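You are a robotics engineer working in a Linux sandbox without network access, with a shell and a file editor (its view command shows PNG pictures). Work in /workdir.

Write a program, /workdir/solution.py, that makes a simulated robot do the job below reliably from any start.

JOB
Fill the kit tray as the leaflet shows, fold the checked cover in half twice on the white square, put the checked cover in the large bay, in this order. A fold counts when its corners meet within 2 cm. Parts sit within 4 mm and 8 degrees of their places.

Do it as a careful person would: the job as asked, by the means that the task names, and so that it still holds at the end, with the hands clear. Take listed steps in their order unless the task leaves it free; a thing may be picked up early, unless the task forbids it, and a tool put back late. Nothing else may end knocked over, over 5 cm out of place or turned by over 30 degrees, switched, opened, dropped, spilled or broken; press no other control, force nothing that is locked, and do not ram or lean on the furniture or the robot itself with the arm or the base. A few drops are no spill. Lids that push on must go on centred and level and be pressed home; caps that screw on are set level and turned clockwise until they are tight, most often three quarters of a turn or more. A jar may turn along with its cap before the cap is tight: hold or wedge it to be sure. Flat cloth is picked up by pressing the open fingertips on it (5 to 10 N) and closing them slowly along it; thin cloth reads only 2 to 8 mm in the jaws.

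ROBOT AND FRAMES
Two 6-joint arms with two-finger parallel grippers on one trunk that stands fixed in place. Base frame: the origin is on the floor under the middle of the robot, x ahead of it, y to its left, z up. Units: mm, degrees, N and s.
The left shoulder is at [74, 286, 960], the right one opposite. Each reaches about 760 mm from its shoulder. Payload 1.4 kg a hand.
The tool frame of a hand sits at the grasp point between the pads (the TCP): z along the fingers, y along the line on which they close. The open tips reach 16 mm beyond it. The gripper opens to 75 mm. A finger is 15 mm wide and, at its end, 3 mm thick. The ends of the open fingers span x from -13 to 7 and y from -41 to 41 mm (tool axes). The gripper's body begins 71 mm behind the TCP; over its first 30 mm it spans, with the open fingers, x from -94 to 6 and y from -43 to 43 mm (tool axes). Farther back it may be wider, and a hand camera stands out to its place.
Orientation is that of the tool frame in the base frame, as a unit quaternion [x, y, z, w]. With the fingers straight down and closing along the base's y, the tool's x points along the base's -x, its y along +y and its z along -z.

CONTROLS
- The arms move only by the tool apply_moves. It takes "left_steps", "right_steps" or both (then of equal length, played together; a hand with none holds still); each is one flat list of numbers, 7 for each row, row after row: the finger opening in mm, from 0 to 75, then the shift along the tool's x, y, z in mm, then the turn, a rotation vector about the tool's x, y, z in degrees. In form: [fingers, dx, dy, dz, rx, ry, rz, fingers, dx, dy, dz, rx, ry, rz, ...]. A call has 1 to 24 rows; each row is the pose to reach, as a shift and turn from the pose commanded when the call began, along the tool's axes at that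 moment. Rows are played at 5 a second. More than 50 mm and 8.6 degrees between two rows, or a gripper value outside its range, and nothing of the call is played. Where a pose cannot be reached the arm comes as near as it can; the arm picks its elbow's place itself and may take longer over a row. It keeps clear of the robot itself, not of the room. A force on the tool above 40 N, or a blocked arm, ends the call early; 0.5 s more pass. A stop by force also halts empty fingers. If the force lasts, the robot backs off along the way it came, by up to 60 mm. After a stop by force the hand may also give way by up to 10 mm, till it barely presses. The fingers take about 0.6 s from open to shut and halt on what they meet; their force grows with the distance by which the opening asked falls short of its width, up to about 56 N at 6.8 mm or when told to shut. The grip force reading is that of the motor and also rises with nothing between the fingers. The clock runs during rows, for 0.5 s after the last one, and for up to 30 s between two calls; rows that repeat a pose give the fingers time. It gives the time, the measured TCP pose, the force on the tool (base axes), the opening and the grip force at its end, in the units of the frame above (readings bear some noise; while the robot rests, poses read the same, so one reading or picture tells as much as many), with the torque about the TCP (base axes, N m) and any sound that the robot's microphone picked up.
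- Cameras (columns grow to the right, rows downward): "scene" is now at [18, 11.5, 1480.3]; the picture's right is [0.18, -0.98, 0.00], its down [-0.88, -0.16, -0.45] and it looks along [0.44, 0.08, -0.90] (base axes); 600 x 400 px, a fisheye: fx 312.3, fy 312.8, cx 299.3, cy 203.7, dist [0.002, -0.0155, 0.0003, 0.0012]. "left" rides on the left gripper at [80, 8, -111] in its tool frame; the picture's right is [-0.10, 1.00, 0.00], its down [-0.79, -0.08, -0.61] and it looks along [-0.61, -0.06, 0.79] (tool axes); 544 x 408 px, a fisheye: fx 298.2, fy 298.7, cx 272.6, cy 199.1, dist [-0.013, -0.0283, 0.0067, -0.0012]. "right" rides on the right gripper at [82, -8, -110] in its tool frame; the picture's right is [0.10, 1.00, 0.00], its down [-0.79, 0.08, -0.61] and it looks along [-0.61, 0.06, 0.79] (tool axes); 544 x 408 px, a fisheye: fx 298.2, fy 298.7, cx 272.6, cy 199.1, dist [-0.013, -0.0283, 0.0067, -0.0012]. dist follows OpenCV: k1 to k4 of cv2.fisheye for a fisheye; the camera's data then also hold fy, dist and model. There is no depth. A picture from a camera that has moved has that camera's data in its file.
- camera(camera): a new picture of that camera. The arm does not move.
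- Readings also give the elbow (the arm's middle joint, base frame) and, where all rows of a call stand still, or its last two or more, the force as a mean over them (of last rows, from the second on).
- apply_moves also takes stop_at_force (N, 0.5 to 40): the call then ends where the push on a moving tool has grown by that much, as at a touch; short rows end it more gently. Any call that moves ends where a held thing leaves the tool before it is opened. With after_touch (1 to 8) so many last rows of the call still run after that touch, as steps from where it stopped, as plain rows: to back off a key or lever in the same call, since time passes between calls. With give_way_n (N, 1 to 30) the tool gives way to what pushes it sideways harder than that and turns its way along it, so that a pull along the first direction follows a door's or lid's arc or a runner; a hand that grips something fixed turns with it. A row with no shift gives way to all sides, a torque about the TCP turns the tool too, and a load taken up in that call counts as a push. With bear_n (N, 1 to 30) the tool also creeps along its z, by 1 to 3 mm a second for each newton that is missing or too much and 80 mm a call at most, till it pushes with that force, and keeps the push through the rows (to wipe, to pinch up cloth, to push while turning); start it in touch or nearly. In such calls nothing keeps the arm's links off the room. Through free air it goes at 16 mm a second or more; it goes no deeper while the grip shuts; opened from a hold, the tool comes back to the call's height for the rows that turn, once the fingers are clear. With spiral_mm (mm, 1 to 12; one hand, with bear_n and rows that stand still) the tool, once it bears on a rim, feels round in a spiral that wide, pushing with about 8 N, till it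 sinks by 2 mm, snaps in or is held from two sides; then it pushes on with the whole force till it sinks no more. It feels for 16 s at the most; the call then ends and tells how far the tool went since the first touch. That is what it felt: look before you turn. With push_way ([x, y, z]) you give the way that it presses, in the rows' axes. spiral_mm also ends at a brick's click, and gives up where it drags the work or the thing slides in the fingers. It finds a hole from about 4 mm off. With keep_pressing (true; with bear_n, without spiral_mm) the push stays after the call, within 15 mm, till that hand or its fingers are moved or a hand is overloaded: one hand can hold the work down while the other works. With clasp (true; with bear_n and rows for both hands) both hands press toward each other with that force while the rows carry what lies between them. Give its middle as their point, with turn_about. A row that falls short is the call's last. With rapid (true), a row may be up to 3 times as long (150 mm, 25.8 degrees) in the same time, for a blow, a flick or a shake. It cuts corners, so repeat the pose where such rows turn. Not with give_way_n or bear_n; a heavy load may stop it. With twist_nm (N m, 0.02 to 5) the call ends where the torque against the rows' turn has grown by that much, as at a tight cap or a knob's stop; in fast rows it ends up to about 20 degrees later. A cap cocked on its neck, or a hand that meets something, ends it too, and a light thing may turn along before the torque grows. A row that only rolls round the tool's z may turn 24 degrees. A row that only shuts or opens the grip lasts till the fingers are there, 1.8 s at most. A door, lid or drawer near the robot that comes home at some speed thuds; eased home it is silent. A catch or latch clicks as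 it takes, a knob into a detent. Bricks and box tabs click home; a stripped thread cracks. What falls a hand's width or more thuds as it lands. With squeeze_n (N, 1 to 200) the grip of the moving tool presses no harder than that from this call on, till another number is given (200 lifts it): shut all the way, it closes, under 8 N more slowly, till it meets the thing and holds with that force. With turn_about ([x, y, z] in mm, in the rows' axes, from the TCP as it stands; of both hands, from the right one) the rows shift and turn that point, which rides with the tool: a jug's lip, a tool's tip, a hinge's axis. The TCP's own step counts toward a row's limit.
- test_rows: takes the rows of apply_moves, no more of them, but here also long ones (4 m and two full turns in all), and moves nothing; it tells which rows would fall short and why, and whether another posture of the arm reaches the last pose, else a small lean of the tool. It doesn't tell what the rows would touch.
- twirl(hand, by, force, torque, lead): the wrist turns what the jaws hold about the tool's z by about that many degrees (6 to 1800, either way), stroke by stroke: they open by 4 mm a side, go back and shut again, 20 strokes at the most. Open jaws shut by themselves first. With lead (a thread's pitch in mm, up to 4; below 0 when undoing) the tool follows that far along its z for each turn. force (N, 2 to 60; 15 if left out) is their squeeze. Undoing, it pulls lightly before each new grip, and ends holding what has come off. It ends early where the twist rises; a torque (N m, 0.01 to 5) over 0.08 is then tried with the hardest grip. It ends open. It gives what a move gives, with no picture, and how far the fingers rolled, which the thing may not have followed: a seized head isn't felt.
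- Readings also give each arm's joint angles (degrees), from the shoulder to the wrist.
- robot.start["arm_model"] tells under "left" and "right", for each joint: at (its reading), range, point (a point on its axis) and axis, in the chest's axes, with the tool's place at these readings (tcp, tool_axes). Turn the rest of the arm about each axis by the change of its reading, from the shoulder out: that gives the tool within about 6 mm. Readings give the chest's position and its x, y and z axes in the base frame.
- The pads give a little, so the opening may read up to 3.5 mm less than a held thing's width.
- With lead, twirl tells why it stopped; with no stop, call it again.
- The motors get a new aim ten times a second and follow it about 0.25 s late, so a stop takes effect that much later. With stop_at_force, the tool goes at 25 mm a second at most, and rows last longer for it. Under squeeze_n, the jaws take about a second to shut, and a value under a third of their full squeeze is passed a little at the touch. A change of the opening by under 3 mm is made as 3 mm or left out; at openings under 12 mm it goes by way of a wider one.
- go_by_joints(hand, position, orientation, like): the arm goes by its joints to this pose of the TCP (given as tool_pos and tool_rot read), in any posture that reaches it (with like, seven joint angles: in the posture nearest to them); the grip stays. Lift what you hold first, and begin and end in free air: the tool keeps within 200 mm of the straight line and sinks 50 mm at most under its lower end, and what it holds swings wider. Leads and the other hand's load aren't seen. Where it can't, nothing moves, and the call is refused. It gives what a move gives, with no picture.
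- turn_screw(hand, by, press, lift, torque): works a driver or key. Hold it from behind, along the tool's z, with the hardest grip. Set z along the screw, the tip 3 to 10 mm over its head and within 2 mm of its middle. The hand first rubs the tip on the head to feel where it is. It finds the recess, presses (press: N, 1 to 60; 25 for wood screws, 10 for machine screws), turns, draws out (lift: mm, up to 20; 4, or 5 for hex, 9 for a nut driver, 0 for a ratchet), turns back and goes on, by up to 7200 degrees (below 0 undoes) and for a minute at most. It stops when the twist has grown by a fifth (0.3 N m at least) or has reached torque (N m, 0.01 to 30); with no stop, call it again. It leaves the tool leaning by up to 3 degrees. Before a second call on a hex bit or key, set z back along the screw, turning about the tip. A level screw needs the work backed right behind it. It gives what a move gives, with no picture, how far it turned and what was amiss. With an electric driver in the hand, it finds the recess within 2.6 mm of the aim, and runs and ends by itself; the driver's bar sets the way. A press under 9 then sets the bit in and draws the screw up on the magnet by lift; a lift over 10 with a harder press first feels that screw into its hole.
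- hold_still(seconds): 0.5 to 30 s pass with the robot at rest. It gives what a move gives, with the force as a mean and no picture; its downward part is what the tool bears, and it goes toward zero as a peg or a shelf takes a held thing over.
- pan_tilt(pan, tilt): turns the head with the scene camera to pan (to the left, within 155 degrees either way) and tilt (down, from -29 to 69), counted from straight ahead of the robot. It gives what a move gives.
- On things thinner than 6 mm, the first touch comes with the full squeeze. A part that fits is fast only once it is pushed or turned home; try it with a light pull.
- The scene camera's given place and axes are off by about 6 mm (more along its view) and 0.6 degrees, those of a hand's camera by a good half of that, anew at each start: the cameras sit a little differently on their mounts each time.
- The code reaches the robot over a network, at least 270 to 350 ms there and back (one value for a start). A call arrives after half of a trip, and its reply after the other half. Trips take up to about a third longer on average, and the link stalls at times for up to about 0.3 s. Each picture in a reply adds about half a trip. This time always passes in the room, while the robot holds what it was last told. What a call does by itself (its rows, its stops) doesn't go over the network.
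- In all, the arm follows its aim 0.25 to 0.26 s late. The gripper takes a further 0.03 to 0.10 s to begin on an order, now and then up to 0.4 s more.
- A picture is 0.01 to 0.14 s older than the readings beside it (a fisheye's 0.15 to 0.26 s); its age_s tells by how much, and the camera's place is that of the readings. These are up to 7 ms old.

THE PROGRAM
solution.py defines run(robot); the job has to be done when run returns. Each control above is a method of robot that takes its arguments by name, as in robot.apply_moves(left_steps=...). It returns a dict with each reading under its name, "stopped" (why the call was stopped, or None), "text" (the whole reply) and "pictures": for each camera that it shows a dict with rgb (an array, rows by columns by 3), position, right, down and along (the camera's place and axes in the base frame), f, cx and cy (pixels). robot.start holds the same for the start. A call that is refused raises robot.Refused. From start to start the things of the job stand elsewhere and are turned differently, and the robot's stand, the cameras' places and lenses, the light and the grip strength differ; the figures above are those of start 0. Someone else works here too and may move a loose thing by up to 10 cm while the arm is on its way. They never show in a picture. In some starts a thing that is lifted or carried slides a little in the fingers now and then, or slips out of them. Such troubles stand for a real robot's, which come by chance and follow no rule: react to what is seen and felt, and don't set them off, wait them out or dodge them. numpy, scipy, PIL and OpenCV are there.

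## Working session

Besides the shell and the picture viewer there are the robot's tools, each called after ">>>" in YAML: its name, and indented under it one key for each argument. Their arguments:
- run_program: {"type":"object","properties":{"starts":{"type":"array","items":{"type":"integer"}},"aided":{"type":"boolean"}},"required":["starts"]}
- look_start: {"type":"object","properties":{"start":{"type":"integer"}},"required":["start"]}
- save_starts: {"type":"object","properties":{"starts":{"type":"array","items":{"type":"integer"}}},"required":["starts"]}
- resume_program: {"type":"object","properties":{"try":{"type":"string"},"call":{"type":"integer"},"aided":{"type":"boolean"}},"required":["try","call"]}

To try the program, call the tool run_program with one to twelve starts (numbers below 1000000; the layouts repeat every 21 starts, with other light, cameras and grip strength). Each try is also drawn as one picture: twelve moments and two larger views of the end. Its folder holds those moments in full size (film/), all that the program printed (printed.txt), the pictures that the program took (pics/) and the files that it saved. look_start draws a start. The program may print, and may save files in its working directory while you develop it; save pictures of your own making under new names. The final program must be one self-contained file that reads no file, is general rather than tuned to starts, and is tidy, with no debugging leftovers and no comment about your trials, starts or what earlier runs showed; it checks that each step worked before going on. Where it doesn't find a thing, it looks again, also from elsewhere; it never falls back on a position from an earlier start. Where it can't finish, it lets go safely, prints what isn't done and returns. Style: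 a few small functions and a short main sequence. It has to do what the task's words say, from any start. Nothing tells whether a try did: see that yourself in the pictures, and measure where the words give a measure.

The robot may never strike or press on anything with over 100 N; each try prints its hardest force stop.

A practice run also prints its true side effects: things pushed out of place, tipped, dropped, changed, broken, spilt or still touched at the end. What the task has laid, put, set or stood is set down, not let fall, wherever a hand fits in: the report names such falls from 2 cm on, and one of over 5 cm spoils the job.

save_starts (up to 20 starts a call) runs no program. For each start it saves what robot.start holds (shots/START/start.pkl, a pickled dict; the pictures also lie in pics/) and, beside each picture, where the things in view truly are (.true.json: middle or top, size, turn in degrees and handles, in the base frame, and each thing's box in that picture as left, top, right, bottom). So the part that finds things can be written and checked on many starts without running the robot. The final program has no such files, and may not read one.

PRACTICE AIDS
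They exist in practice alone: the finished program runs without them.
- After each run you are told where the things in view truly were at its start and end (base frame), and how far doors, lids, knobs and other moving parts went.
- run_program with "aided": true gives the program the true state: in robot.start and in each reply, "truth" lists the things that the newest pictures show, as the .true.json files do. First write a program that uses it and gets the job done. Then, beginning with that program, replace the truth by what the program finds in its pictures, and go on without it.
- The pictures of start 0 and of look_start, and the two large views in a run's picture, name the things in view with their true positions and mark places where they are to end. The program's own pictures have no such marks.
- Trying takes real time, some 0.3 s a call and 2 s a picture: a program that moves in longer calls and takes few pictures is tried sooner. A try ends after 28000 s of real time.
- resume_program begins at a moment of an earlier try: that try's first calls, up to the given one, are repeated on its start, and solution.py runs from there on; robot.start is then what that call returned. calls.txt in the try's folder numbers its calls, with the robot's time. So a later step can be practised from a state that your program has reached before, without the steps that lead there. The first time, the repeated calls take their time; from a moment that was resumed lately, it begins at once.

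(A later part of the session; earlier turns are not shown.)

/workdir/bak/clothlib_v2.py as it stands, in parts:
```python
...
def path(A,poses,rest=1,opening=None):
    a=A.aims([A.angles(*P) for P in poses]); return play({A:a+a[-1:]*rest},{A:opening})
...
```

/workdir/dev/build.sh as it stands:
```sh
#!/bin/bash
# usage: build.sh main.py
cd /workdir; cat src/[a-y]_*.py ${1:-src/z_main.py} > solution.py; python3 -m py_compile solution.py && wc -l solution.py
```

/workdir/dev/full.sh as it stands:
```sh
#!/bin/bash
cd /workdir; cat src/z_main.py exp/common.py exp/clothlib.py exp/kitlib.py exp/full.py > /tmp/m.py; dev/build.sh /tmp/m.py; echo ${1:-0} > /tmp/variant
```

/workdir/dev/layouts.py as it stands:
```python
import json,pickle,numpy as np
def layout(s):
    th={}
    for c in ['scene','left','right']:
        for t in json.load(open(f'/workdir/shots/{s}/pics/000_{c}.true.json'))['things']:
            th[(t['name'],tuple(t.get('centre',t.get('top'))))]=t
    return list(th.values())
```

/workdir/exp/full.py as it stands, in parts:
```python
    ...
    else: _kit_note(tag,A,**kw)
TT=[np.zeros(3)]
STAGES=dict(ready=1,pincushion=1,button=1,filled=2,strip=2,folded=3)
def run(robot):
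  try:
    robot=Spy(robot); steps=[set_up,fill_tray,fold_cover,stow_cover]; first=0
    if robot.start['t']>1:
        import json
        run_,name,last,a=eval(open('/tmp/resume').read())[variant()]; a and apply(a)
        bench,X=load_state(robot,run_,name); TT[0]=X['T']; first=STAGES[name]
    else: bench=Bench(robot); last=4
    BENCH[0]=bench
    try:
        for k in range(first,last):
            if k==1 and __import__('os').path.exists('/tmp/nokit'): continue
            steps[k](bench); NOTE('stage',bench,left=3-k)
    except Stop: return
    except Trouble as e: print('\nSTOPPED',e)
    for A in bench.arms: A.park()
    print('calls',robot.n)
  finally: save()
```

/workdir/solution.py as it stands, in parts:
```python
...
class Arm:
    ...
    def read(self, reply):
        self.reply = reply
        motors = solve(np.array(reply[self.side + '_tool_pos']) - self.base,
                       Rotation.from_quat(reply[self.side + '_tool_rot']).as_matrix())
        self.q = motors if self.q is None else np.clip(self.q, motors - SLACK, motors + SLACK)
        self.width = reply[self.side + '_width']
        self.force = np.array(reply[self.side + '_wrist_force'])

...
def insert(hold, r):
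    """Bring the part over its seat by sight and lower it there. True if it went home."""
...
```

>>> resume_program:
  try: "126_start5"
  call: 56
  aided: true

```text
start 5: the program ran to its end; ended at 197 s after 33 calls; force stops 0; side effects: none; picture: runs/149_start5/film.png
truly, at the start (base frame, mm): thread spool middle [564.0, -360.0, 768.0], turned 134.0 degrees; thread spool middle [559.0, -236.0, 768.0], turned -39.0 degrees; braid reel middle [644.0, -432.0, 760.0], turned 81.0 degrees; needle tube middle [513.0, -106.0, 769.0], turned -49.0 degrees; button tin middle [588.0, -77.0, 760.0], turned 104.0 degrees; pincushion middle [765.0, -247.0, 763.0], turned 34.0 degrees; checked cover middle [454.0, 188.0, 741.0], its own corners [[263.0, 300.0, 741.0], [340.0, 8.0, 742.0], [635.0, 80.0, 741.0], [557.0, 372.0, 741.0]], 100% lying open; white square top [435.0, 140.0, 740.0], turned -90.0 degrees; large bay top [375.0, -290.0, 745.0], turned -90.0 degrees; kit tray middle [375.0, -225.0, 758.0], turned -90.0 degrees
truly, at the end (base frame, mm): thread spool middle [564.0, -360.0, 768.0], turned 134.0 degrees; thread spool middle [559.0, -236.0, 768.0], turned -39.0 degrees; braid reel middle [644.0, -432.0, 760.0], turned 81.0 degrees; needle tube middle [513.0, -106.0, 769.0], turned -49.0 degrees; button tin middle [588.0, -77.0, 760.0], turned 104.0 degrees; pincushion middle [765.0, -247.0, 763.0], turned 34.0 degrees; checked cover middle [364.0, 162.0, 742.0], its own corners [[433.0, 320.0, 742.0], [436.0, 18.0, 741.0], [440.0, 13.0, 742.0], [431.0, 316.0, 743.0]], 52% lying open; white square top [435.0, 140.0, 740.0], turned -90.0 degrees; large bay top [375.0, -290.0, 745.0], turned -90.0 degrees; fabric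 roll middle [380.0, 905.0, 775.0], turned -90.0 degrees; fabric roll middle [455.0, 905.0, 775.0], turned -90.0 degrees
{'stop': 'strip'}

cover 0 [306, 314] 0.91 [17, 47] cost 1.0 offset [[-3, -1], [5, 1]] pressed1 [48.0, 48.0] off [-9, -1] level 0.2 0.7 tilt [1, 20] yaw [-255, -255] shut1 [5.0, 3.1] off [-6, 1] 
cover 1 [150, 308] 0.91 [-65, 23] [[2, 4], [-4, 5]]  [strip@33]
```

```bash
cd /workdir; cp -r src bak/src_0152; for r in runs/13[0-9]_* runs/140_* runs/12[7-9]_*; do grep -q '^=>' $r/printed.txt && { echo "$r $(grep -m1 '^{' $r/printed.txt)"; grep '^cover 2\|^pinch\|^=>' $r/printed.txt | cut -c1-330; }; done | tail -42
```

```text
runs/130_start9 
=> [[-92, 41], [-13, -11], [-11, -17]] max 101 top 43 open 0.27 in bay [[58, 85, 20], [-68, 56, 14], [-67, -71, 10], [79, -77, 1]]
runs/131_start1 
=> [[-3, 1], [9, 16], [1, 9]] max 19 top 32 open 0.26 in bay [[70, 66, 1], [-80, 51, 20], [-66, -93, 13], [70, -84, 3]]
runs/132_start2 
=> [[-11, 3], [-4, 2], [3, 9]] max 15 top 32 open 0.27 in bay [[67, 71, 10], [-78, 59, 12], [-69, -88, 4], [69, -77, 1]]
runs/133_start9 
=> [[-4, 0], [-23, 7], [-17, 4]] max 24 top 50 open 0.25 in bay [[83, 71, 8], [-61, 69, 11], [-60, -78, 21], [69, -76, 2]]
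runs/134_start1 
=> [[-1, 3], [9, 18], [-5, 10]] max 20 top 31 open 0.26 in bay [[67, 73, 3], [-83, 56, 6], [-43, -87, 5], [67, -78, 2]]
runs/135_start2 
=> [[-5, 3], [-8, 4], [0, 7]] max 10 top 32 open 0.26 in bay [[-63, 69, 19], [-78, -78, 6], [62, -86, 2], [88, 62, 8]]
runs/140_start3 
cover 2 [155, 168] 0.89 [-12, 32] [[-34, -17], [-2, 6], [-4, -14]] max 40 top 20 open 0.29 
pinch off 6.1 w 2.5 [[-31, -21], [0, 9], [1, -12]] max 43 w 2.4 peek3 [[-31, -22], [0, 9], [1, -12]] max 44 bare 0.00 0.04 gap 20 gap 14 held3 [[-29, -17], [3, 15], [2, -8]] max 49 shut3 3.8 hang3 [[-6, 21], [11, 12], [2, 0]] max 49 laid3 [[-30, -11], [8, 33], [4, 3]] max 58 
=> [[-31, -18], [5, 32], [1, 1]] max 66 top 31 open 0.30 in bay [[86, 80, 7], [-74, 58, 8], [-64, -86, 6], [95, -66, 20]]
runs/128_start7 
cover 2 [157, 157] 0.89 [-35, 20] [[-9, 2], [-29, 5], [-34, 3]] max 34 top 38 open 0.28 
=> [[-35, 9], [-15, 18], [-22, 3]] max 36 top 47 open 0.23 in bay [[36, 77, 1], [-83, 23, 4], [-59, -67, 2], [80, -68, 1]]
runs/129_start7 
cover 2 [152, 159] 0.86 [-16, 29] [[-9, 6], [-8, -2], [-5, -1]] max 14 top 35 open 0.27 
=> [[15, -61], [36, -337], [39, -124]] max 339 top 71 open 0.41 in bay [[17, 274, -4], [-105, 230, 27], [10, -62, 9], [53, -63, 1]]
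```

```bash
cd /workdir; cat src/g_kit.py src/c_parts.py
```

```text
# ---------------------------------------------------------------- planning the way of a part

PAD = np.array([-1.5, 0.0, 7.0])  # where the axis of a held part crosses the pads
TILTS, YAWS = np.r_[0:48:4, 48:58:2], np.arange(-180, 180, 10)
HOVER = 60.0


def grasp_pose(part, foot, r):
    return foot + part.grip * UP - r @ PAD, r


def grasp_costs(arm, part, foot, yaws, gap, tilts=TILTS):
    """How awkward it is to hold the part on foot, by tilt and yaw; endless where the arm cannot."""
    p, r = grasp_pose(part, foot, facing(yaws, tilts[:, None]))
    low, high = arm.angles(p, r), arm.angles(p + HOVER * UP, r)
    costs = (low[..., 4] / 40) ** 2 + (low[..., 5] / 90) ** 2 + (42 / low[..., 2]) ** 4 + ((tilts[:, None] - 12) / 25) ** 2
    costs[~(in_range(low, 4) & in_range(high, 2))] = np.inf
    for k in zip(*np.nonzero(costs < np.inf)):
        room = arm.room(low[k], 2 * part.radius + gap, part)
        costs[k] += 12 / (room + 2) if room > -0.5 and arm.reaches(low[k]) else np.inf
    return costs


def stopovers(bench, part):
    """Free spots on the table from which the tray is within easy reach, the handiest first."""
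    feet = patch(part.foot, 360, 20)
    bare = sample(table_red(bench.view).astype(np.float32), bench.view.project(feet[:, None] + ring(40, 0, range(0, 360, 30))))
    others = [other.foot for other in bench.parts if other.foot is not None and other is not part]
    feet = feet[(bare.min(1) > 0.5) & (cdist(feet, others).min(1) > 90) & (norm(feet - part.foot) > 70)]
    out = np.min([norm((feet - arm.base)[:, :2]) for arm in bench.arms], 0)
    return feet[np.argsort(abs(out - 420) + 0.15 * norm(feet - part.foot))]


def plan_transfer(bench, part):
    """The arm, its hand's turn at the part and at the goal, and that goal: the seat if it can be, else a stopover."""
    spin = 0.0 if part.lettering is None else wrap(bench.tray[2] - 90 - part.lettering)
    picks = {arm: grasp_costs(arm, part, part.foot, YAWS, 20) for arm in bench.arms}
    astray = abs(wrap(YAWS - YAWS[:, None])) * (part.lettering is not None)

    def best(foot, penalty, gap):
        plans = [(np.inf,)]
        for arm, pick in picks.items():
            usable = pick.min(1) < np.inf
            if usable.any():
                place = grasp_costs(arm, part, foot, YAWS + spin, gap, TILTS[usable])
                costs = pick[usable, :, None] + place[:, None] + penalty
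                tilt, here, there = np.unravel_index(costs.argmin(), costs.shape)
                tilt = TILTS[usable][tilt]
                plans.append((costs.min(), arm, facing(YAWS[here], tilt), facing(YAWS[there] + spin, tilt)))
        return min(plans, key=lambda plan: plan[0])
    cost, *direct = best(bench.seat(part) + 4 * UP, 1000 * astray, 8)
    NOTE('plan', None, part=part, cost=cost, plan=direct)
    if cost > 12:
        for foot in stopovers(bench, part)[:40]:
            price, *plan = best(foot, astray / 12, 14)
            if price < np.inf:
                return *plan, foot
    if cost > 1000:
        raise Trouble(f'the {part.name} is out of reach')
    return *direct, None


# ---------------------------------------------------------------- moving a part

class Hold:
    """A part in a hand. foot and up are in the tool's axes."""

    def __init__(self, arm, part):
        self.arm, self.part = arm, part
        p, r = arm.pose()
        foot, up = (part.foot - p) @ r, unit(part.up @ r * [1, 0, 1])
        self.foot, self.up, _ = self.fit(arm.look(), foot * [1, 0, 1], up, [0.5, 0.7, 0.3, 0.3, 0.3, 0], (4, 3, 2, 2))
        part.foot = None

    def fit(self, view, foot, up, spread, spans):
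        p, r = self.arm.pose()
        foot, up, count = self.part.fit(view, p + r @ foot, r @ up, np.diag(spread) @ np.kron(np.eye(2), r.T), spans)
        return (foot - p) @ r, up @ r, count

    def measure(self):
        """Look whether the part has slid in the hand. Gives the view; raises Trouble if the part is gone."""
        arm, part = self.arm, self.part
        if arm.width < 2 * part.radius - 9:
            arm.load = arm.load[:0]
            raise Trouble(f'the {part.name} is not in the hand')
        view, (p, r) = arm.look(), arm.pose()
        slips = np.array(list(product(range(-12, 13, 3), range(-30, 10, 3), range(-40, 41, 8))))
        ups = about(1, slips[:, 2]) @ self.up
        feet = self.foot + part.grip * (self.up - ups) + slips[:, :1] * np.cross([0, 1, 0], self.up) + slips[:, 1:2] * self.up
        k = (part.match(view, p + feet @ r.T, ups @ r.T) - norm(slips / [40, 80, 120])).argmax()
        guesses = [(self.foot - slide * self.up, self.up) for slide in (0, 5, 10, 15, 20, -6)] + [(feet[k], ups[k])]
        kept = self.fit(view, self.foot, self.up, [0.02] * 6, (2,))[2]
        slid = max((self.fit(view, *guess, [2, 0.5, 4, 0.3, 1.5, 0], (7, 5, 3, 2, 2)) for guess in guesses),
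                   key=lambda fit: fit[2] - 100 * norm(fit[1] - self.up))
        NOTE('held', arm, hold=self, view=view, slid=slid, score=0, kept=kept)
        if slid[2] > 1.15 * kept + 12:
            self.foot, self.up, _ = slid
        arm.load = np.pad(part.shape(self.foot, self.up), ((0, 0), (0, 1)))
        return view

    def pose(self, foot, r, up=UP):
        """The tool's pose, turned about like r, that stands the part on foot."""
        axis = np.cross(r @ self.up, up)
        r = turn(unit(axis) * np.degrees(np.arctan2(norm(axis), up @ r @ self.up))) @ r
        return foot - r @ self.foot, r

    def where(self):
        p, r = self.arm.pose()
        return p + r @ self.foot, r @ self.up

    def lift(self):
        """Raise the part to the height at which it is carried."""
        (p, r), height = self.arm.pose(), self.where()[0][2] - TABLE
        rises = [rise for rise in (2, 5, 10, 18, 30, 45, HOVER) if height + rise < HOVER + 12]
        if rises:
            trace(self.arm, [(p + rise * UP, r) for rise in rises], rest=3)

    def release(self):
        """Open the fingers a little and draw them up."""
        arm, part, (p, r) = self.arm, self.part, self.arm.pose()
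        part.foot, part.up, part.lettering = *self.where(), None
        arm.load = arm.load[:0]
        wide = 2 * part.radius + 8
        arm.follow([arm.q] * 4, wide, learn=False)
        arm.follow([leaning(arm, p + height * UP, r) for height in (2, 6, 12, 20, 30, 45, HOVER)], rest=3, learn=False)


def spot_by_hand(arm, part, reach):
    """Look for the part within reach of its place."""
    view, bench = arm.look(), arm.bench
    NOTE('look', arm, part=part, view=view)
    if not bench.spot(view, part, patch(part.foot, reach, 4)):
        raise Trouble(f'the {part.name} is not where it was')
    return view


def approach(arm, part, r):
    """Bring the open hand over the part. False if what it sees there calls for a new plan."""
    expected, known, opening = part.foot, part.lettering is not None, min(75.0, 2 * part.radius + 20)
    arm.travel(arm.angles(*grasp_pose(part, part.foot + HOVER * UP - r[:, 2] * [80, 80, 0], r)), opening=opening, rest=3)
    view = spot_by_hand(arm, part, 120)
    if part.labelled and not known:
        part.lettering = read_label(view, part.foot + part.height * UP)
        return False
    return norm(part.foot - expected) < 15


def take(arm, part, r):
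    """Come down round the part by sight, grip it and lift it."""
    arm.move(*grasp_pose(part, part.foot + 55 * UP, r), 12, rest=0, learn=False)
    arm.move(*grasp_pose(part, part.foot + 30 * UP, r), 8, rest=3)
    arm.steer(PAD, part.foot + (part.grip + 30) * UP, 1.5)
    for _ in range(4):
        p, r = arm.pose()
        arm.shift((part.foot + part.grip * UP - p - r @ PAD) * UP, 4)
        arm.steer(PAD, part.foot + part.grip * UP, 1.0)
        spot_by_hand(arm, part, 12)
        p, r = arm.pose()
        if norm(part.foot + part.grip * UP - p - r @ PAD) < 2.5:
            break
    play({arm: [solve(*arm.sent)] * 6}, {arm: 0.0}, squeeze_n=25)
    hold = Hold(arm, part)
    hold.lift()
    hold.measure()
    return hold


def see_seat(arm, part, view, shape):
    """The part's seat and the tray's up, as the hand's camera sees them past the shape."""
    bench, usable = arm.bench, unhidden(view)
    for hidden in [shape] + [other.shape(other.foot, other.up) for other in bench.parts if other.foot is not None]:
        if view.own(hidden)[:, 2].min() > 20:
            usable &= ~covered(view, hidden)
    p, r, share, count = fit_tray(view, view.own(at(bench.tray)), view.r.T @ about(2, bench.tray[2]),
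                                  (8, 6, 4, 3, 2, 2), usable, 5.0, 0.7)
    NOTE('tray', arm, share=share, count=count, off=view.p + view.r @ (p + r @ part.seat) - bench.seat(part), up=view.r @ r[:, 2])
    if share < 0.5 or count < 40:
        raise TrayMoved('the tray is not where it was')
    return view.p + view.r @ (p + r @ part.seat), view.r @ r[:, 2]


def insert(hold, r):
    """Bring the part over its seat by sight and lower it there. True if it went home."""
    arm, part = hold.arm, hold.part
    depth = part.entry - FLOOR

    def sight():
        view = hold.measure()
        seat, up = see_seat(arm, part, view, part.shape(*hold.where()))
        NOTE('off', arm, off=hold.where()[0] - seat, lean=hold.where()[1] - up)
        return seat, up, hold.where()[0] - seat
    arm.travel(leaning(arm, *hold.pose(arm.bench.seat(part) + 70 * UP, r)), rest=3)
    seat, up, off = sight()
    arm.move(*hold.pose(seat + (depth + 10) * up, r, up), 7, rest=3)
    for aside in np.outer((0, 0, 1.5, -1.5), np.cross(r[:, 1], UP)):
        for _ in range(4):
            arm.steer(hold.foot, seat + aside + (depth + 6) * up, 0.4)
            rise = (seat + (depth + 3) * up - hold.where()[0])[2]
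            if abs(rise) > 1.5:
                arm.shift(rise * up)
                arm.steer(hold.foot, seat + aside + (depth + 3) * up, 0.4)
            seat, up, off = sight()
            if norm((off - aside)[:2]) < 0.7:
                break
        arm.shift((1 - off[2]) * up)
        seat, up, off = sight()
        if off[2] < depth / 2:
            return True
    return False


def set_down(hold, foot, r):
    arm = hold.arm
    hold.lift()
    arm.travel(leaning(arm, *hold.pose(foot + HOVER * UP, r)), rest=3)
    hold.measure()
    arm.move(*hold.pose(foot + 10 * UP, r), 8, rest=3)
    arm.shift((foot - 2 * UP - hold.where()[0]) * UP)


def check_seat(arm, part):
    """Look whether the part, just let go, stands in its seat."""
    view = arm.look()
    seat, up = see_seat(arm, part, view, part.shape(part.foot, part.up))
    score = part.match(view, patch(seat, 3, 1.5)).max()
    foot, _, count = part.fit(view, seat, up, np.diag([1, 1, 6, 0.5, 0.5, 0])[:5])
    if part.labelled:
        part.lettering = read_label(view, foot + part.height * up)
    askew = part.labelled and abs(wrap(arm.bench.tray[2] - 90 - part.lettering)) > 5
    NOTE('check', arm, view=view, part=part, score=score, off=foot - seat, count=count, seat=seat)
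    part.seated = score > 0.2 and norm(foot - seat) < 5 and not askew


def transfer(bench, part):
    """Take the part to its seat, or a step toward it."""
    for _ in range(4):
        arm, here, there, stopover = plan_transfer(bench, part)
        for other in bench.arms:
            if other is not arm:
                other.park()
        if approach(arm, part, here):
            break
    else:
        return
    origin = part.foot
    hold = take(arm, part, here)
    try:
        home = stopover is None and insert(hold, there)
    except TrayMoved:
        home = False
    if not home:
        set_down(hold, *((origin, here) if stopover is None else (stopover, there)))
    hold.release()
    NOTE('released', arm, part=part, home=home)
    if home:
        check_seat(arm, part)


def search(bench, part):
    """Look for a part that the head does not see, with the hands' cameras."""
    for arm, yaw in product(bench.arms[::-1], (0, 35, -35)):
        q = arm.angles(arm.base + about(2, yaw) @ [330, 0, 20], facing(yaw, 15))
        arm.travel(q, rest=3)
        found = bench.spot(arm.look(), part, bench.ground())
        arm.park()
        if found:
            return
    raise Trouble(f'the {part.name} is not in sight')


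# ---------------------------------------------------------------- finding the parts

def tinted(view, hue, width, least):
    """How much each pixel has this hue, and at least this strength of it; the table's red sets the white balance."""
    table = table_red(view)
    red, blue = view.red - np.median(view.red[table]) + 0.39, view.blue - np.median(view.blue[table]) - 0.055
    off = wrap(np.degrees(np.arctan2(blue, red)) - hue) / width
    return (np.exp(-off ** 4) * np.clip((np.hypot(red, blue) - least) / 0.12, 0, 1) * (view.light > 35)).astype(np.float32)


def ring(radius, height, degrees):
    return [(radius * np.cos(a), radius * np.sin(a), height) for a in np.radians(degrees)]


def toward(view, feet, ups):
    """Axes for parts that stand on feet: z along ups, x toward the camera."""
    across = unit(np.cross(ups, view.p - feet))
    return np.stack(np.broadcast_arrays(np.cross(across, ups), across, ups), -1)


class Band:
    """A stretch of one colour on a part. mix weighs red, green and blue so that it is lighter than all around it."""

    def __init__(self, tint, mix, profile, topped=True):
        self.tint, self.mix, self.topped = tint, np.array(mix, np.float32), topped
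        self.surface = np.array([ring(radius, height, range(0, 360, 5)) for height, radius in profile]).reshape(-1, 3)
        (low, wide), (high, narrow) = profile[0], profile[-1]
        levels = [(z, np.interp(z, *np.transpose(profile))) for z in np.linspace(low + 2.5, high - 2.5, 4)]
        self.side = [point for z, radius in levels for point in ring(radius, z, (-55, 0, 55))]
        self.outside = [point for z, radius in levels for point in ring(radius + 4, z, (-90, 90))]
        self.outside += ring(wide + 2, low - 2, (-40, -15, 15, 40))

    def outline(self, view, foot, axes):
        """The band's edges, in the part's own axes."""
        hull = self.surface[cv2.convexHull(view.project(self.surface @ axes.T + foot).astype(np.float32),
                                           returnPoints=False)[:, 0]]
        edges = np.concatenate([straight(a, b, unit((a + b) / 2 - hull.mean(0)), 3.0)[::1 + (norm(b - a) < 6)]
                                for a, b in zip(hull, np.roll(hull, -1, 0))])
        if self.topped:
            return edges
        high, radius = self.surface[-1, 2], norm(self.surface[-1, :2])
        near = circle((0, 0, high), radius, n=72)[np.r_[-14:15]]
        near[:, 2] = near[:, 0] + 0.2 * UP
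        return np.concatenate([edges[edges[:, 0, 2] < high - 2], near])


class Part:
    """A round part. It belongs at seat in the tray, where it is guided from the height entry down."""

    def __init__(self, name, radius, height, seat, entry, grip, bands, labelled=False):
        self.name, self.radius, self.height, self.entry, self.grip, self.bands = name, radius, height, entry, grip, bands
        self.seat = np.array([*seat, FLOOR])
        self.labelled, self.foot, self.up, self.lettering, self.seated = labelled, None, UP, None, False

    def post(self):
        top = self.foot + self.height * self.up
        return *self.foot[:2], *top[:2], self.radius, max(self.foot[2], top[2]) - TABLE + self.radius * norm(self.up[:2])

    def shape(self, foot, up):
        """Points round the part's foot and top."""
        side = unit(np.cross(up, [0.3, 0.1, 0.01]))
        rims = [ring(self.radius + 1, height, range(0, 360, 30)) for height in (0, self.height)]
        return np.reshape(rims, (-1, 3)) @ np.array([side, np.cross(up, side), up]) + foot

    def match(self, view, feet, ups=UP, usable=1.0):
        """How well the part's colours fit the picture, from 0 to 1, if it stands on each of feet."""
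        axes = toward(view, feet, ups).swapaxes(-1, -2)

        def share(likeness, points):
            return sample(blur(likeness * usable, 0.6), view.project(feet[:, None] + np.array(points) @ axes)).mean(1)
        bands = [(band, tinted(view, *band.tint)) for band in self.bands if band.tint]
        sides = np.mean([share(likeness, band.side) - share(likeness, band.outside) for band, likeness in bands], 0)
        top = share(np.maximum(bands[0][1], white(view)), ring(0.6 * self.radius, self.height - 2, range(30, 360, 60)))
        beyond = share(bands[0][1], ring(self.radius + 4, self.height + 3, (140, 180, 220)))
        return sides * (0.5 + 0.5 * top - 0.3 * beyond)

    def fit(self, view, foot, up, ways, spans=(7, 5, 3, 2, 2)):
        """Fit the part's edges. ways holds shifts and turns as big as they may be. Gives foot, up and the count that fit."""
        axes = toward(view, foot, up)
        outlines = [band.outline(view, foot, axes) for band in self.bands]
        shades = [(view.soft @ band.mix / 100, len(outline)) for band, outline in zip(self.bands, outlines)]
        edges, ways = (np.concatenate(outlines) - self.grip * UP) @ axes.T, np.array(ways, float)

        def model(x):
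            return view.own(edges @ turn(x @ ways[:, 3:]).T + foot + self.grip * up + x @ ways[:, :3])
        x, good, _ = fit_outline(view, shades, model, np.ones(len(ways)), spans, view.clear)
        leant = turn(x @ ways[:, 3:]) @ up
        return foot + x @ ways[:, :3] + self.grip * (up - leant), leant, good.sum()


def covered(view, points):
    """The pixels behind the convex shape that the points span."""
    hull = cv2.convexHull(view.project(points).astype(np.int32))
    return cv2.fillConvexPoly(np.zeros(view.light.shape, np.uint8), hull, 1) > 0


def patch(middle, reach, step):
    """A level grid of points round middle."""
    offsets = np.arange(-reach, reach + 0.01, step)
    return middle + np.stack(np.meshgrid(offsets, offsets, [0], indexing='ij'), -1).reshape(-1, 3)


def read_label(view, top):
    """The heading along which the lettering on the tin's lid runs."""
    rows, columns = np.mgrid[-24:25, -68:69] / 4
    green = np.log(view.rgb[..., 1] + 10)

    def label(degrees):
        return sample(green, view.project(top + np.stack([columns, -rows, 0 * rows], -1) @ about(2, degrees).T))
    word = cv2.putText(np.zeros((32, 122), np.float32), 'BUTTONS', (0, 26), cv2.FONT_HERSHEY_SIMPLEX, 1, 1, 3)
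    word = blur(cv2.resize(word, (112, 24)), 1.5)
    axis = max(range(180), key=lambda degrees: label(degrees).mean())
    return min((axis, axis - 180), key=lambda d: cv2.matchTemplate(label(d)[6:-6], word, cv2.TM_CCOEFF_NORMED).min())


def spool(name, hue, mix, radius, height, seat):
    return Part(name, radius, height, seat, PEG_TOP, height - 14,
                [Band((hue, 22, 0.1), mix, [(2.5, radius - 1), (height - 4.5, radius - 1)], topped=False),
                 Band(None, mix, [(height - 0.01, radius - 2.3), (height, radius - 2.3)])])


def kit():
    """The parts, in the order of the leaflet's steps."""
    dome = [(27, 22.9), (31, 23.3), (35, 22.3), (38.7, 20), (42.5, 15), (44.5, 8)]
    return [spool('pink spool', 30, (0.5, -2, 1.5), 17, 56, PEGS[0]),
            spool('teal spool', 172, (-1.5, 0.75, 0.75), 17, 56, PEGS[1]),
            Part('needle tube', 11.3, 58, CUPS[0][0], CUP_TOP, 42,
                 [Band((235, 25, 0.15), (-1, 1.3, -0.3), [(0, 11.15), (56, 11.15), (57.5, 9.7)])]),
            spool('braid reel', 276, (0.1, 0.9, -1), 25, 40, PEGS[2]),
            Part('pincushion', 24, 45, CUPS[1][0], CUP_TOP, 24,
                 [Band((-7, 22, 0.48), (0.1, -0.8, 0.1), dome),
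                  Band((303, 20, 0.15), (-0.6, 2, -1.4), [(0, 24), (26, 24), (27, 23)], topped=False)]),
            Part('button tin', 22, 40, CUPS[2][0], CUP_TOP, 28,
                 [Band((64, 20, 0.15), (-0.3, -0.7, 1), [(29, 22), (39, 22), (40, 21)])], labelled=True)]
```

```bash
cd /workdir; ls -l --time-style=+%T runs/126_*/solution.py runs/126_*/printed.txt runs/059_*/solution.py runs/059_*/printed.txt | cut -c24-; python3 - <<'E'
import sys; sys.path.insert(0,'dev')
from layouts import layout
for s in range(20):
    L=layout(s); print(s,[(t['name'].split()[-1][:4],int(t['centre'][0]),int(t['centre'][1])) for t in L if t['name'].split()[-1] in('spool','reel','tube','tin','pincushion')],[t['top'][:2] for t in L if t['name']=='white square'])
E
```

```text
t   833 17:33:47 runs/059_start1/printed.txt
t 54909 17:26:42 runs/059_start1/solution.py
t   574 17:33:05 runs/059_start2/printed.txt
t 54909 17:26:42 runs/059_start2/solution.py
t   815 17:33:39 runs/059_start6/printed.txt
t 54909 17:26:42 runs/059_start6/solution.py
t  1840 17:33:06 runs/059_start9/printed.txt
t 54909 17:26:41 runs/059_start9/solution.py
t  1660 22:55:34 runs/126_start3/printed.txt
t 88409 22:38:58 runs/126_start3/solution.py
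t  1502 22:50:55 runs/126_start5/printed.txt
t 88409 22:38:58 runs/126_start5/solution.py
t  1318 22:51:06 runs/126_start7/printed.txt
t 88409 22:38:58 runs/126_start7/solution.py
0 [('spoo', 560, -173), ('spoo', 661, -327), ('reel', 413, -484), ('tube', 553, -472), ('tin', 705, -253), ('pinc', 580, -78)] [[435.0, 140.0]]
1 [('spoo', 525, -154), ('spoo', 674, -300), ('reel', 589, -328), ('tube', 514, -433), ('tin', 587, -66), ('pinc', 568, -243)] [[435.0, 190.0]]
2 [('spoo', 500, -15), ('spoo', 560, -70), ('reel', 584, 31), ('tube', 577, 160), ('tin', 470, 76), ('pinc', 583, -137)] [[385.0, 290.0]]
3 [('spoo', 481, -314), ('spoo', 351, -341), ('reel', 497, -222), ('tube', 494, 17), ('tin', 566, -44), ('pinc', 588, -196)] [[385.0, 240.0]]
4 [('spoo', 523, -292), ('spoo', 686, 64), ('reel', 451, -308), ('tube', 566, 32), ('tin', 634, -149), ('pinc', 674, -22)] [[485.0, 290.0]]
5 [('spoo', 564, -360), ('spoo', 559, -236), ('reel', 644, -432), ('tube', 513, -106), ('tin', 588, -77), ('pinc', 765, -247)] [[435.0, 140.0]]
6 [('spoo', 559, -211), ('spoo', 596, -299), ('reel', 437, -420), ('tube', 599, -129), ('tin', 521, -84), ('pinc', 697, -375)] [[435.0, 190.0]]
7 [('spoo', 545, -240), ('spoo', 466, -67), ('reel', 522, -318), ('tube', 520, -160), ('tin', 519, 18), ('pinc', 534, -73)] [[385.0, 240.0]]
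8 [('spoo', 484, -156), ('spoo', 568, -281), ('reel', 417, -347), ('tube', 513, -307), ('tin', 575, -174), ('pinc', 527, -58)] [[385.0, 240.0]]
9 [('spoo', 698, -395), ('spoo', 553, -143), ('reel', 395, -449), ('tube', 520, -239), ('tin', 634, 46), ('pinc', 612, -322)] [[435.0, 140.0]]
10 [('spoo', 523, -179), ('spoo', 434, -399), ('reel', 660, -300), ('tube', 541, -315), ('tin', 729, -153), ('pinc', 511, -82)] [[385.0, 240.0]]
11 [('spoo', 639, -196), ('spoo', 519, -168), ('reel', 403, -370), ('tube', 503, -116), ('tin', 443, -10), ('pinc', 660, -106)] [[335.0, 240.0]]
12 [('spoo', 482, -73), ('spoo', 503, -225), ('reel', 632, -142), ('tube', 544, -22), ('tin', 561, 100), ('pinc', 397, -339)] [[385.0, 290.0]]
13 [('spoo', 576, -208), ('spoo', 577, -469), ('reel', 551, -365), ('tube', 566, -61), ('tin', 493, -71), ('pinc', 519, -291)] [[385.0, 140.0]]
14 [('spoo', 512, -164), ('spoo', 484, -247), ('reel', 485, -346), ('tube', 562, 44), ('tin', 489, -38), ('pinc', 632, -165)] [[385.0, 240.0]]
15 [('spoo', 575, 6), ('spoo', 543, -182), ('reel', 477, -296), ('tube', 478, -146), ('tin', 474, 31), ('pinc', 560, -336)] [[385.0, 240.0]]
16 [('spoo', 468, -37), ('spoo', 509, -231), ('reel', 520, -125), ('tube', 456, -121), ('tin', 607, -194), ('pinc', 562, -27)] [[385.0, 190.0]]
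17 [('spoo', 555, -224), ('spoo', 519, -373), ('reel', 643, -345), ('tube', 512, -314), ('tin', 506, -80), ('pinc', 495, -177)] [[385.0, 140.0]]
18 [('spoo', 492, -81), ('spoo', 416, -393), ('reel', 519, -397), ('tube', 565, -177), ('tin', 507, -241), ('pinc', 735, -129)] [[385.0, 190.0]]
19 [('spoo', 628, -196), ('spoo', 565, 48), ('reel', 464, -373), ('tube', 580, -128), ('tin', 483, -49), ('pinc', 494, -145)] [[385.0, 240.0]]
```

```bash
cd /workdir; python3 - <<'E'
import glob,os,collections
g=collections.defaultdict(list)
for d in sorted(glob.glob('runs/*_start*')): g[os.path.basename(d)[:3]].append(d)
for k,ds in g.items():
    if len(ds)>2 or k in('140','105','128'):
        o=[]
        for d in ds:
            try:
                c=open(d+'/calls.txt').read().split('\n'); c=[x for x in c if x]; t0=min(os.path.getmtime(x+'/solution.py') for x in ds)
                o.append('%d+%d/%ds(%d)'%(os.path.getmtime(d+'/solution.py')-t0,os.path.getmtime(d+'/printed.txt')-os.path.getmtime(d+'/solution.py'),float(c[-1].split()[1]),len(c)))
            except Exception as e: o.append('?')
        print(k,len(ds),' '.join(o))
E
```

```text
004 4 3+57/33s(20) 0+57/31s(20) 4+56/31s(20) 6+59/33s(20)
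011 4 0+20/12s(7) 2+18/11s(7) 4+17/12s(7) 3+18/12s(7)
012 3 1+476/525s(247) 2+456/470s(237) 0+450/465s(242)
013 3 3+134/131s(51) 0+133/124s(51) 2+139/134s(53)
014 6 3+226/211s(85) 4+150/210s(88) 0+142/216s(88) 4+153/227s(90) 3+207/225s(89) 4+155/220s(89)
016 3 0+339/225s(90) 0+270/191s(91) 0+305/206s(92)
021 4 1+444/278s(109) 1+518/312s(122) 1+331/203s(84) 0+495/302s(123)
059 4 0+424/348s(138) 0+383/321s(129) 0+416/329s(132) 0+384/324s(135)
105 2 0+632/539s(258) 0+627/537s(289)
126 3 0+995/978s(465) 0+716/699s(305) 0+727/651s(313)
128 1 0+1149/919s(428)
140 1 0+1267/1052s(493)
```

```bash
cd /workdir; rm -f /tmp/nokit; python3 - <<'E'
s=open('exp/full.py').read()
s=s.replace("TT=[np.zeros(3)]\n","""TT=[np.zeros(3)]
import builtins
def print(*a,**k):
    with open('notes.txt','a') as f: builtins.print(*a,**k,file=f)
    t=' '.join(map(str,a))
    if RESUMED[0]: builtins.print(*a,**k)
    elif any(w in t for w in('=>','STOPPED','again')): builtins.print(t.strip())
RESUMED=[0]
""")
s=s.replace("        import json\n","        RESUMED[0]=1\n")
open('exp/full.py','w').write(s)
E
dev/full.sh
```

```text
1986 solution.py
```

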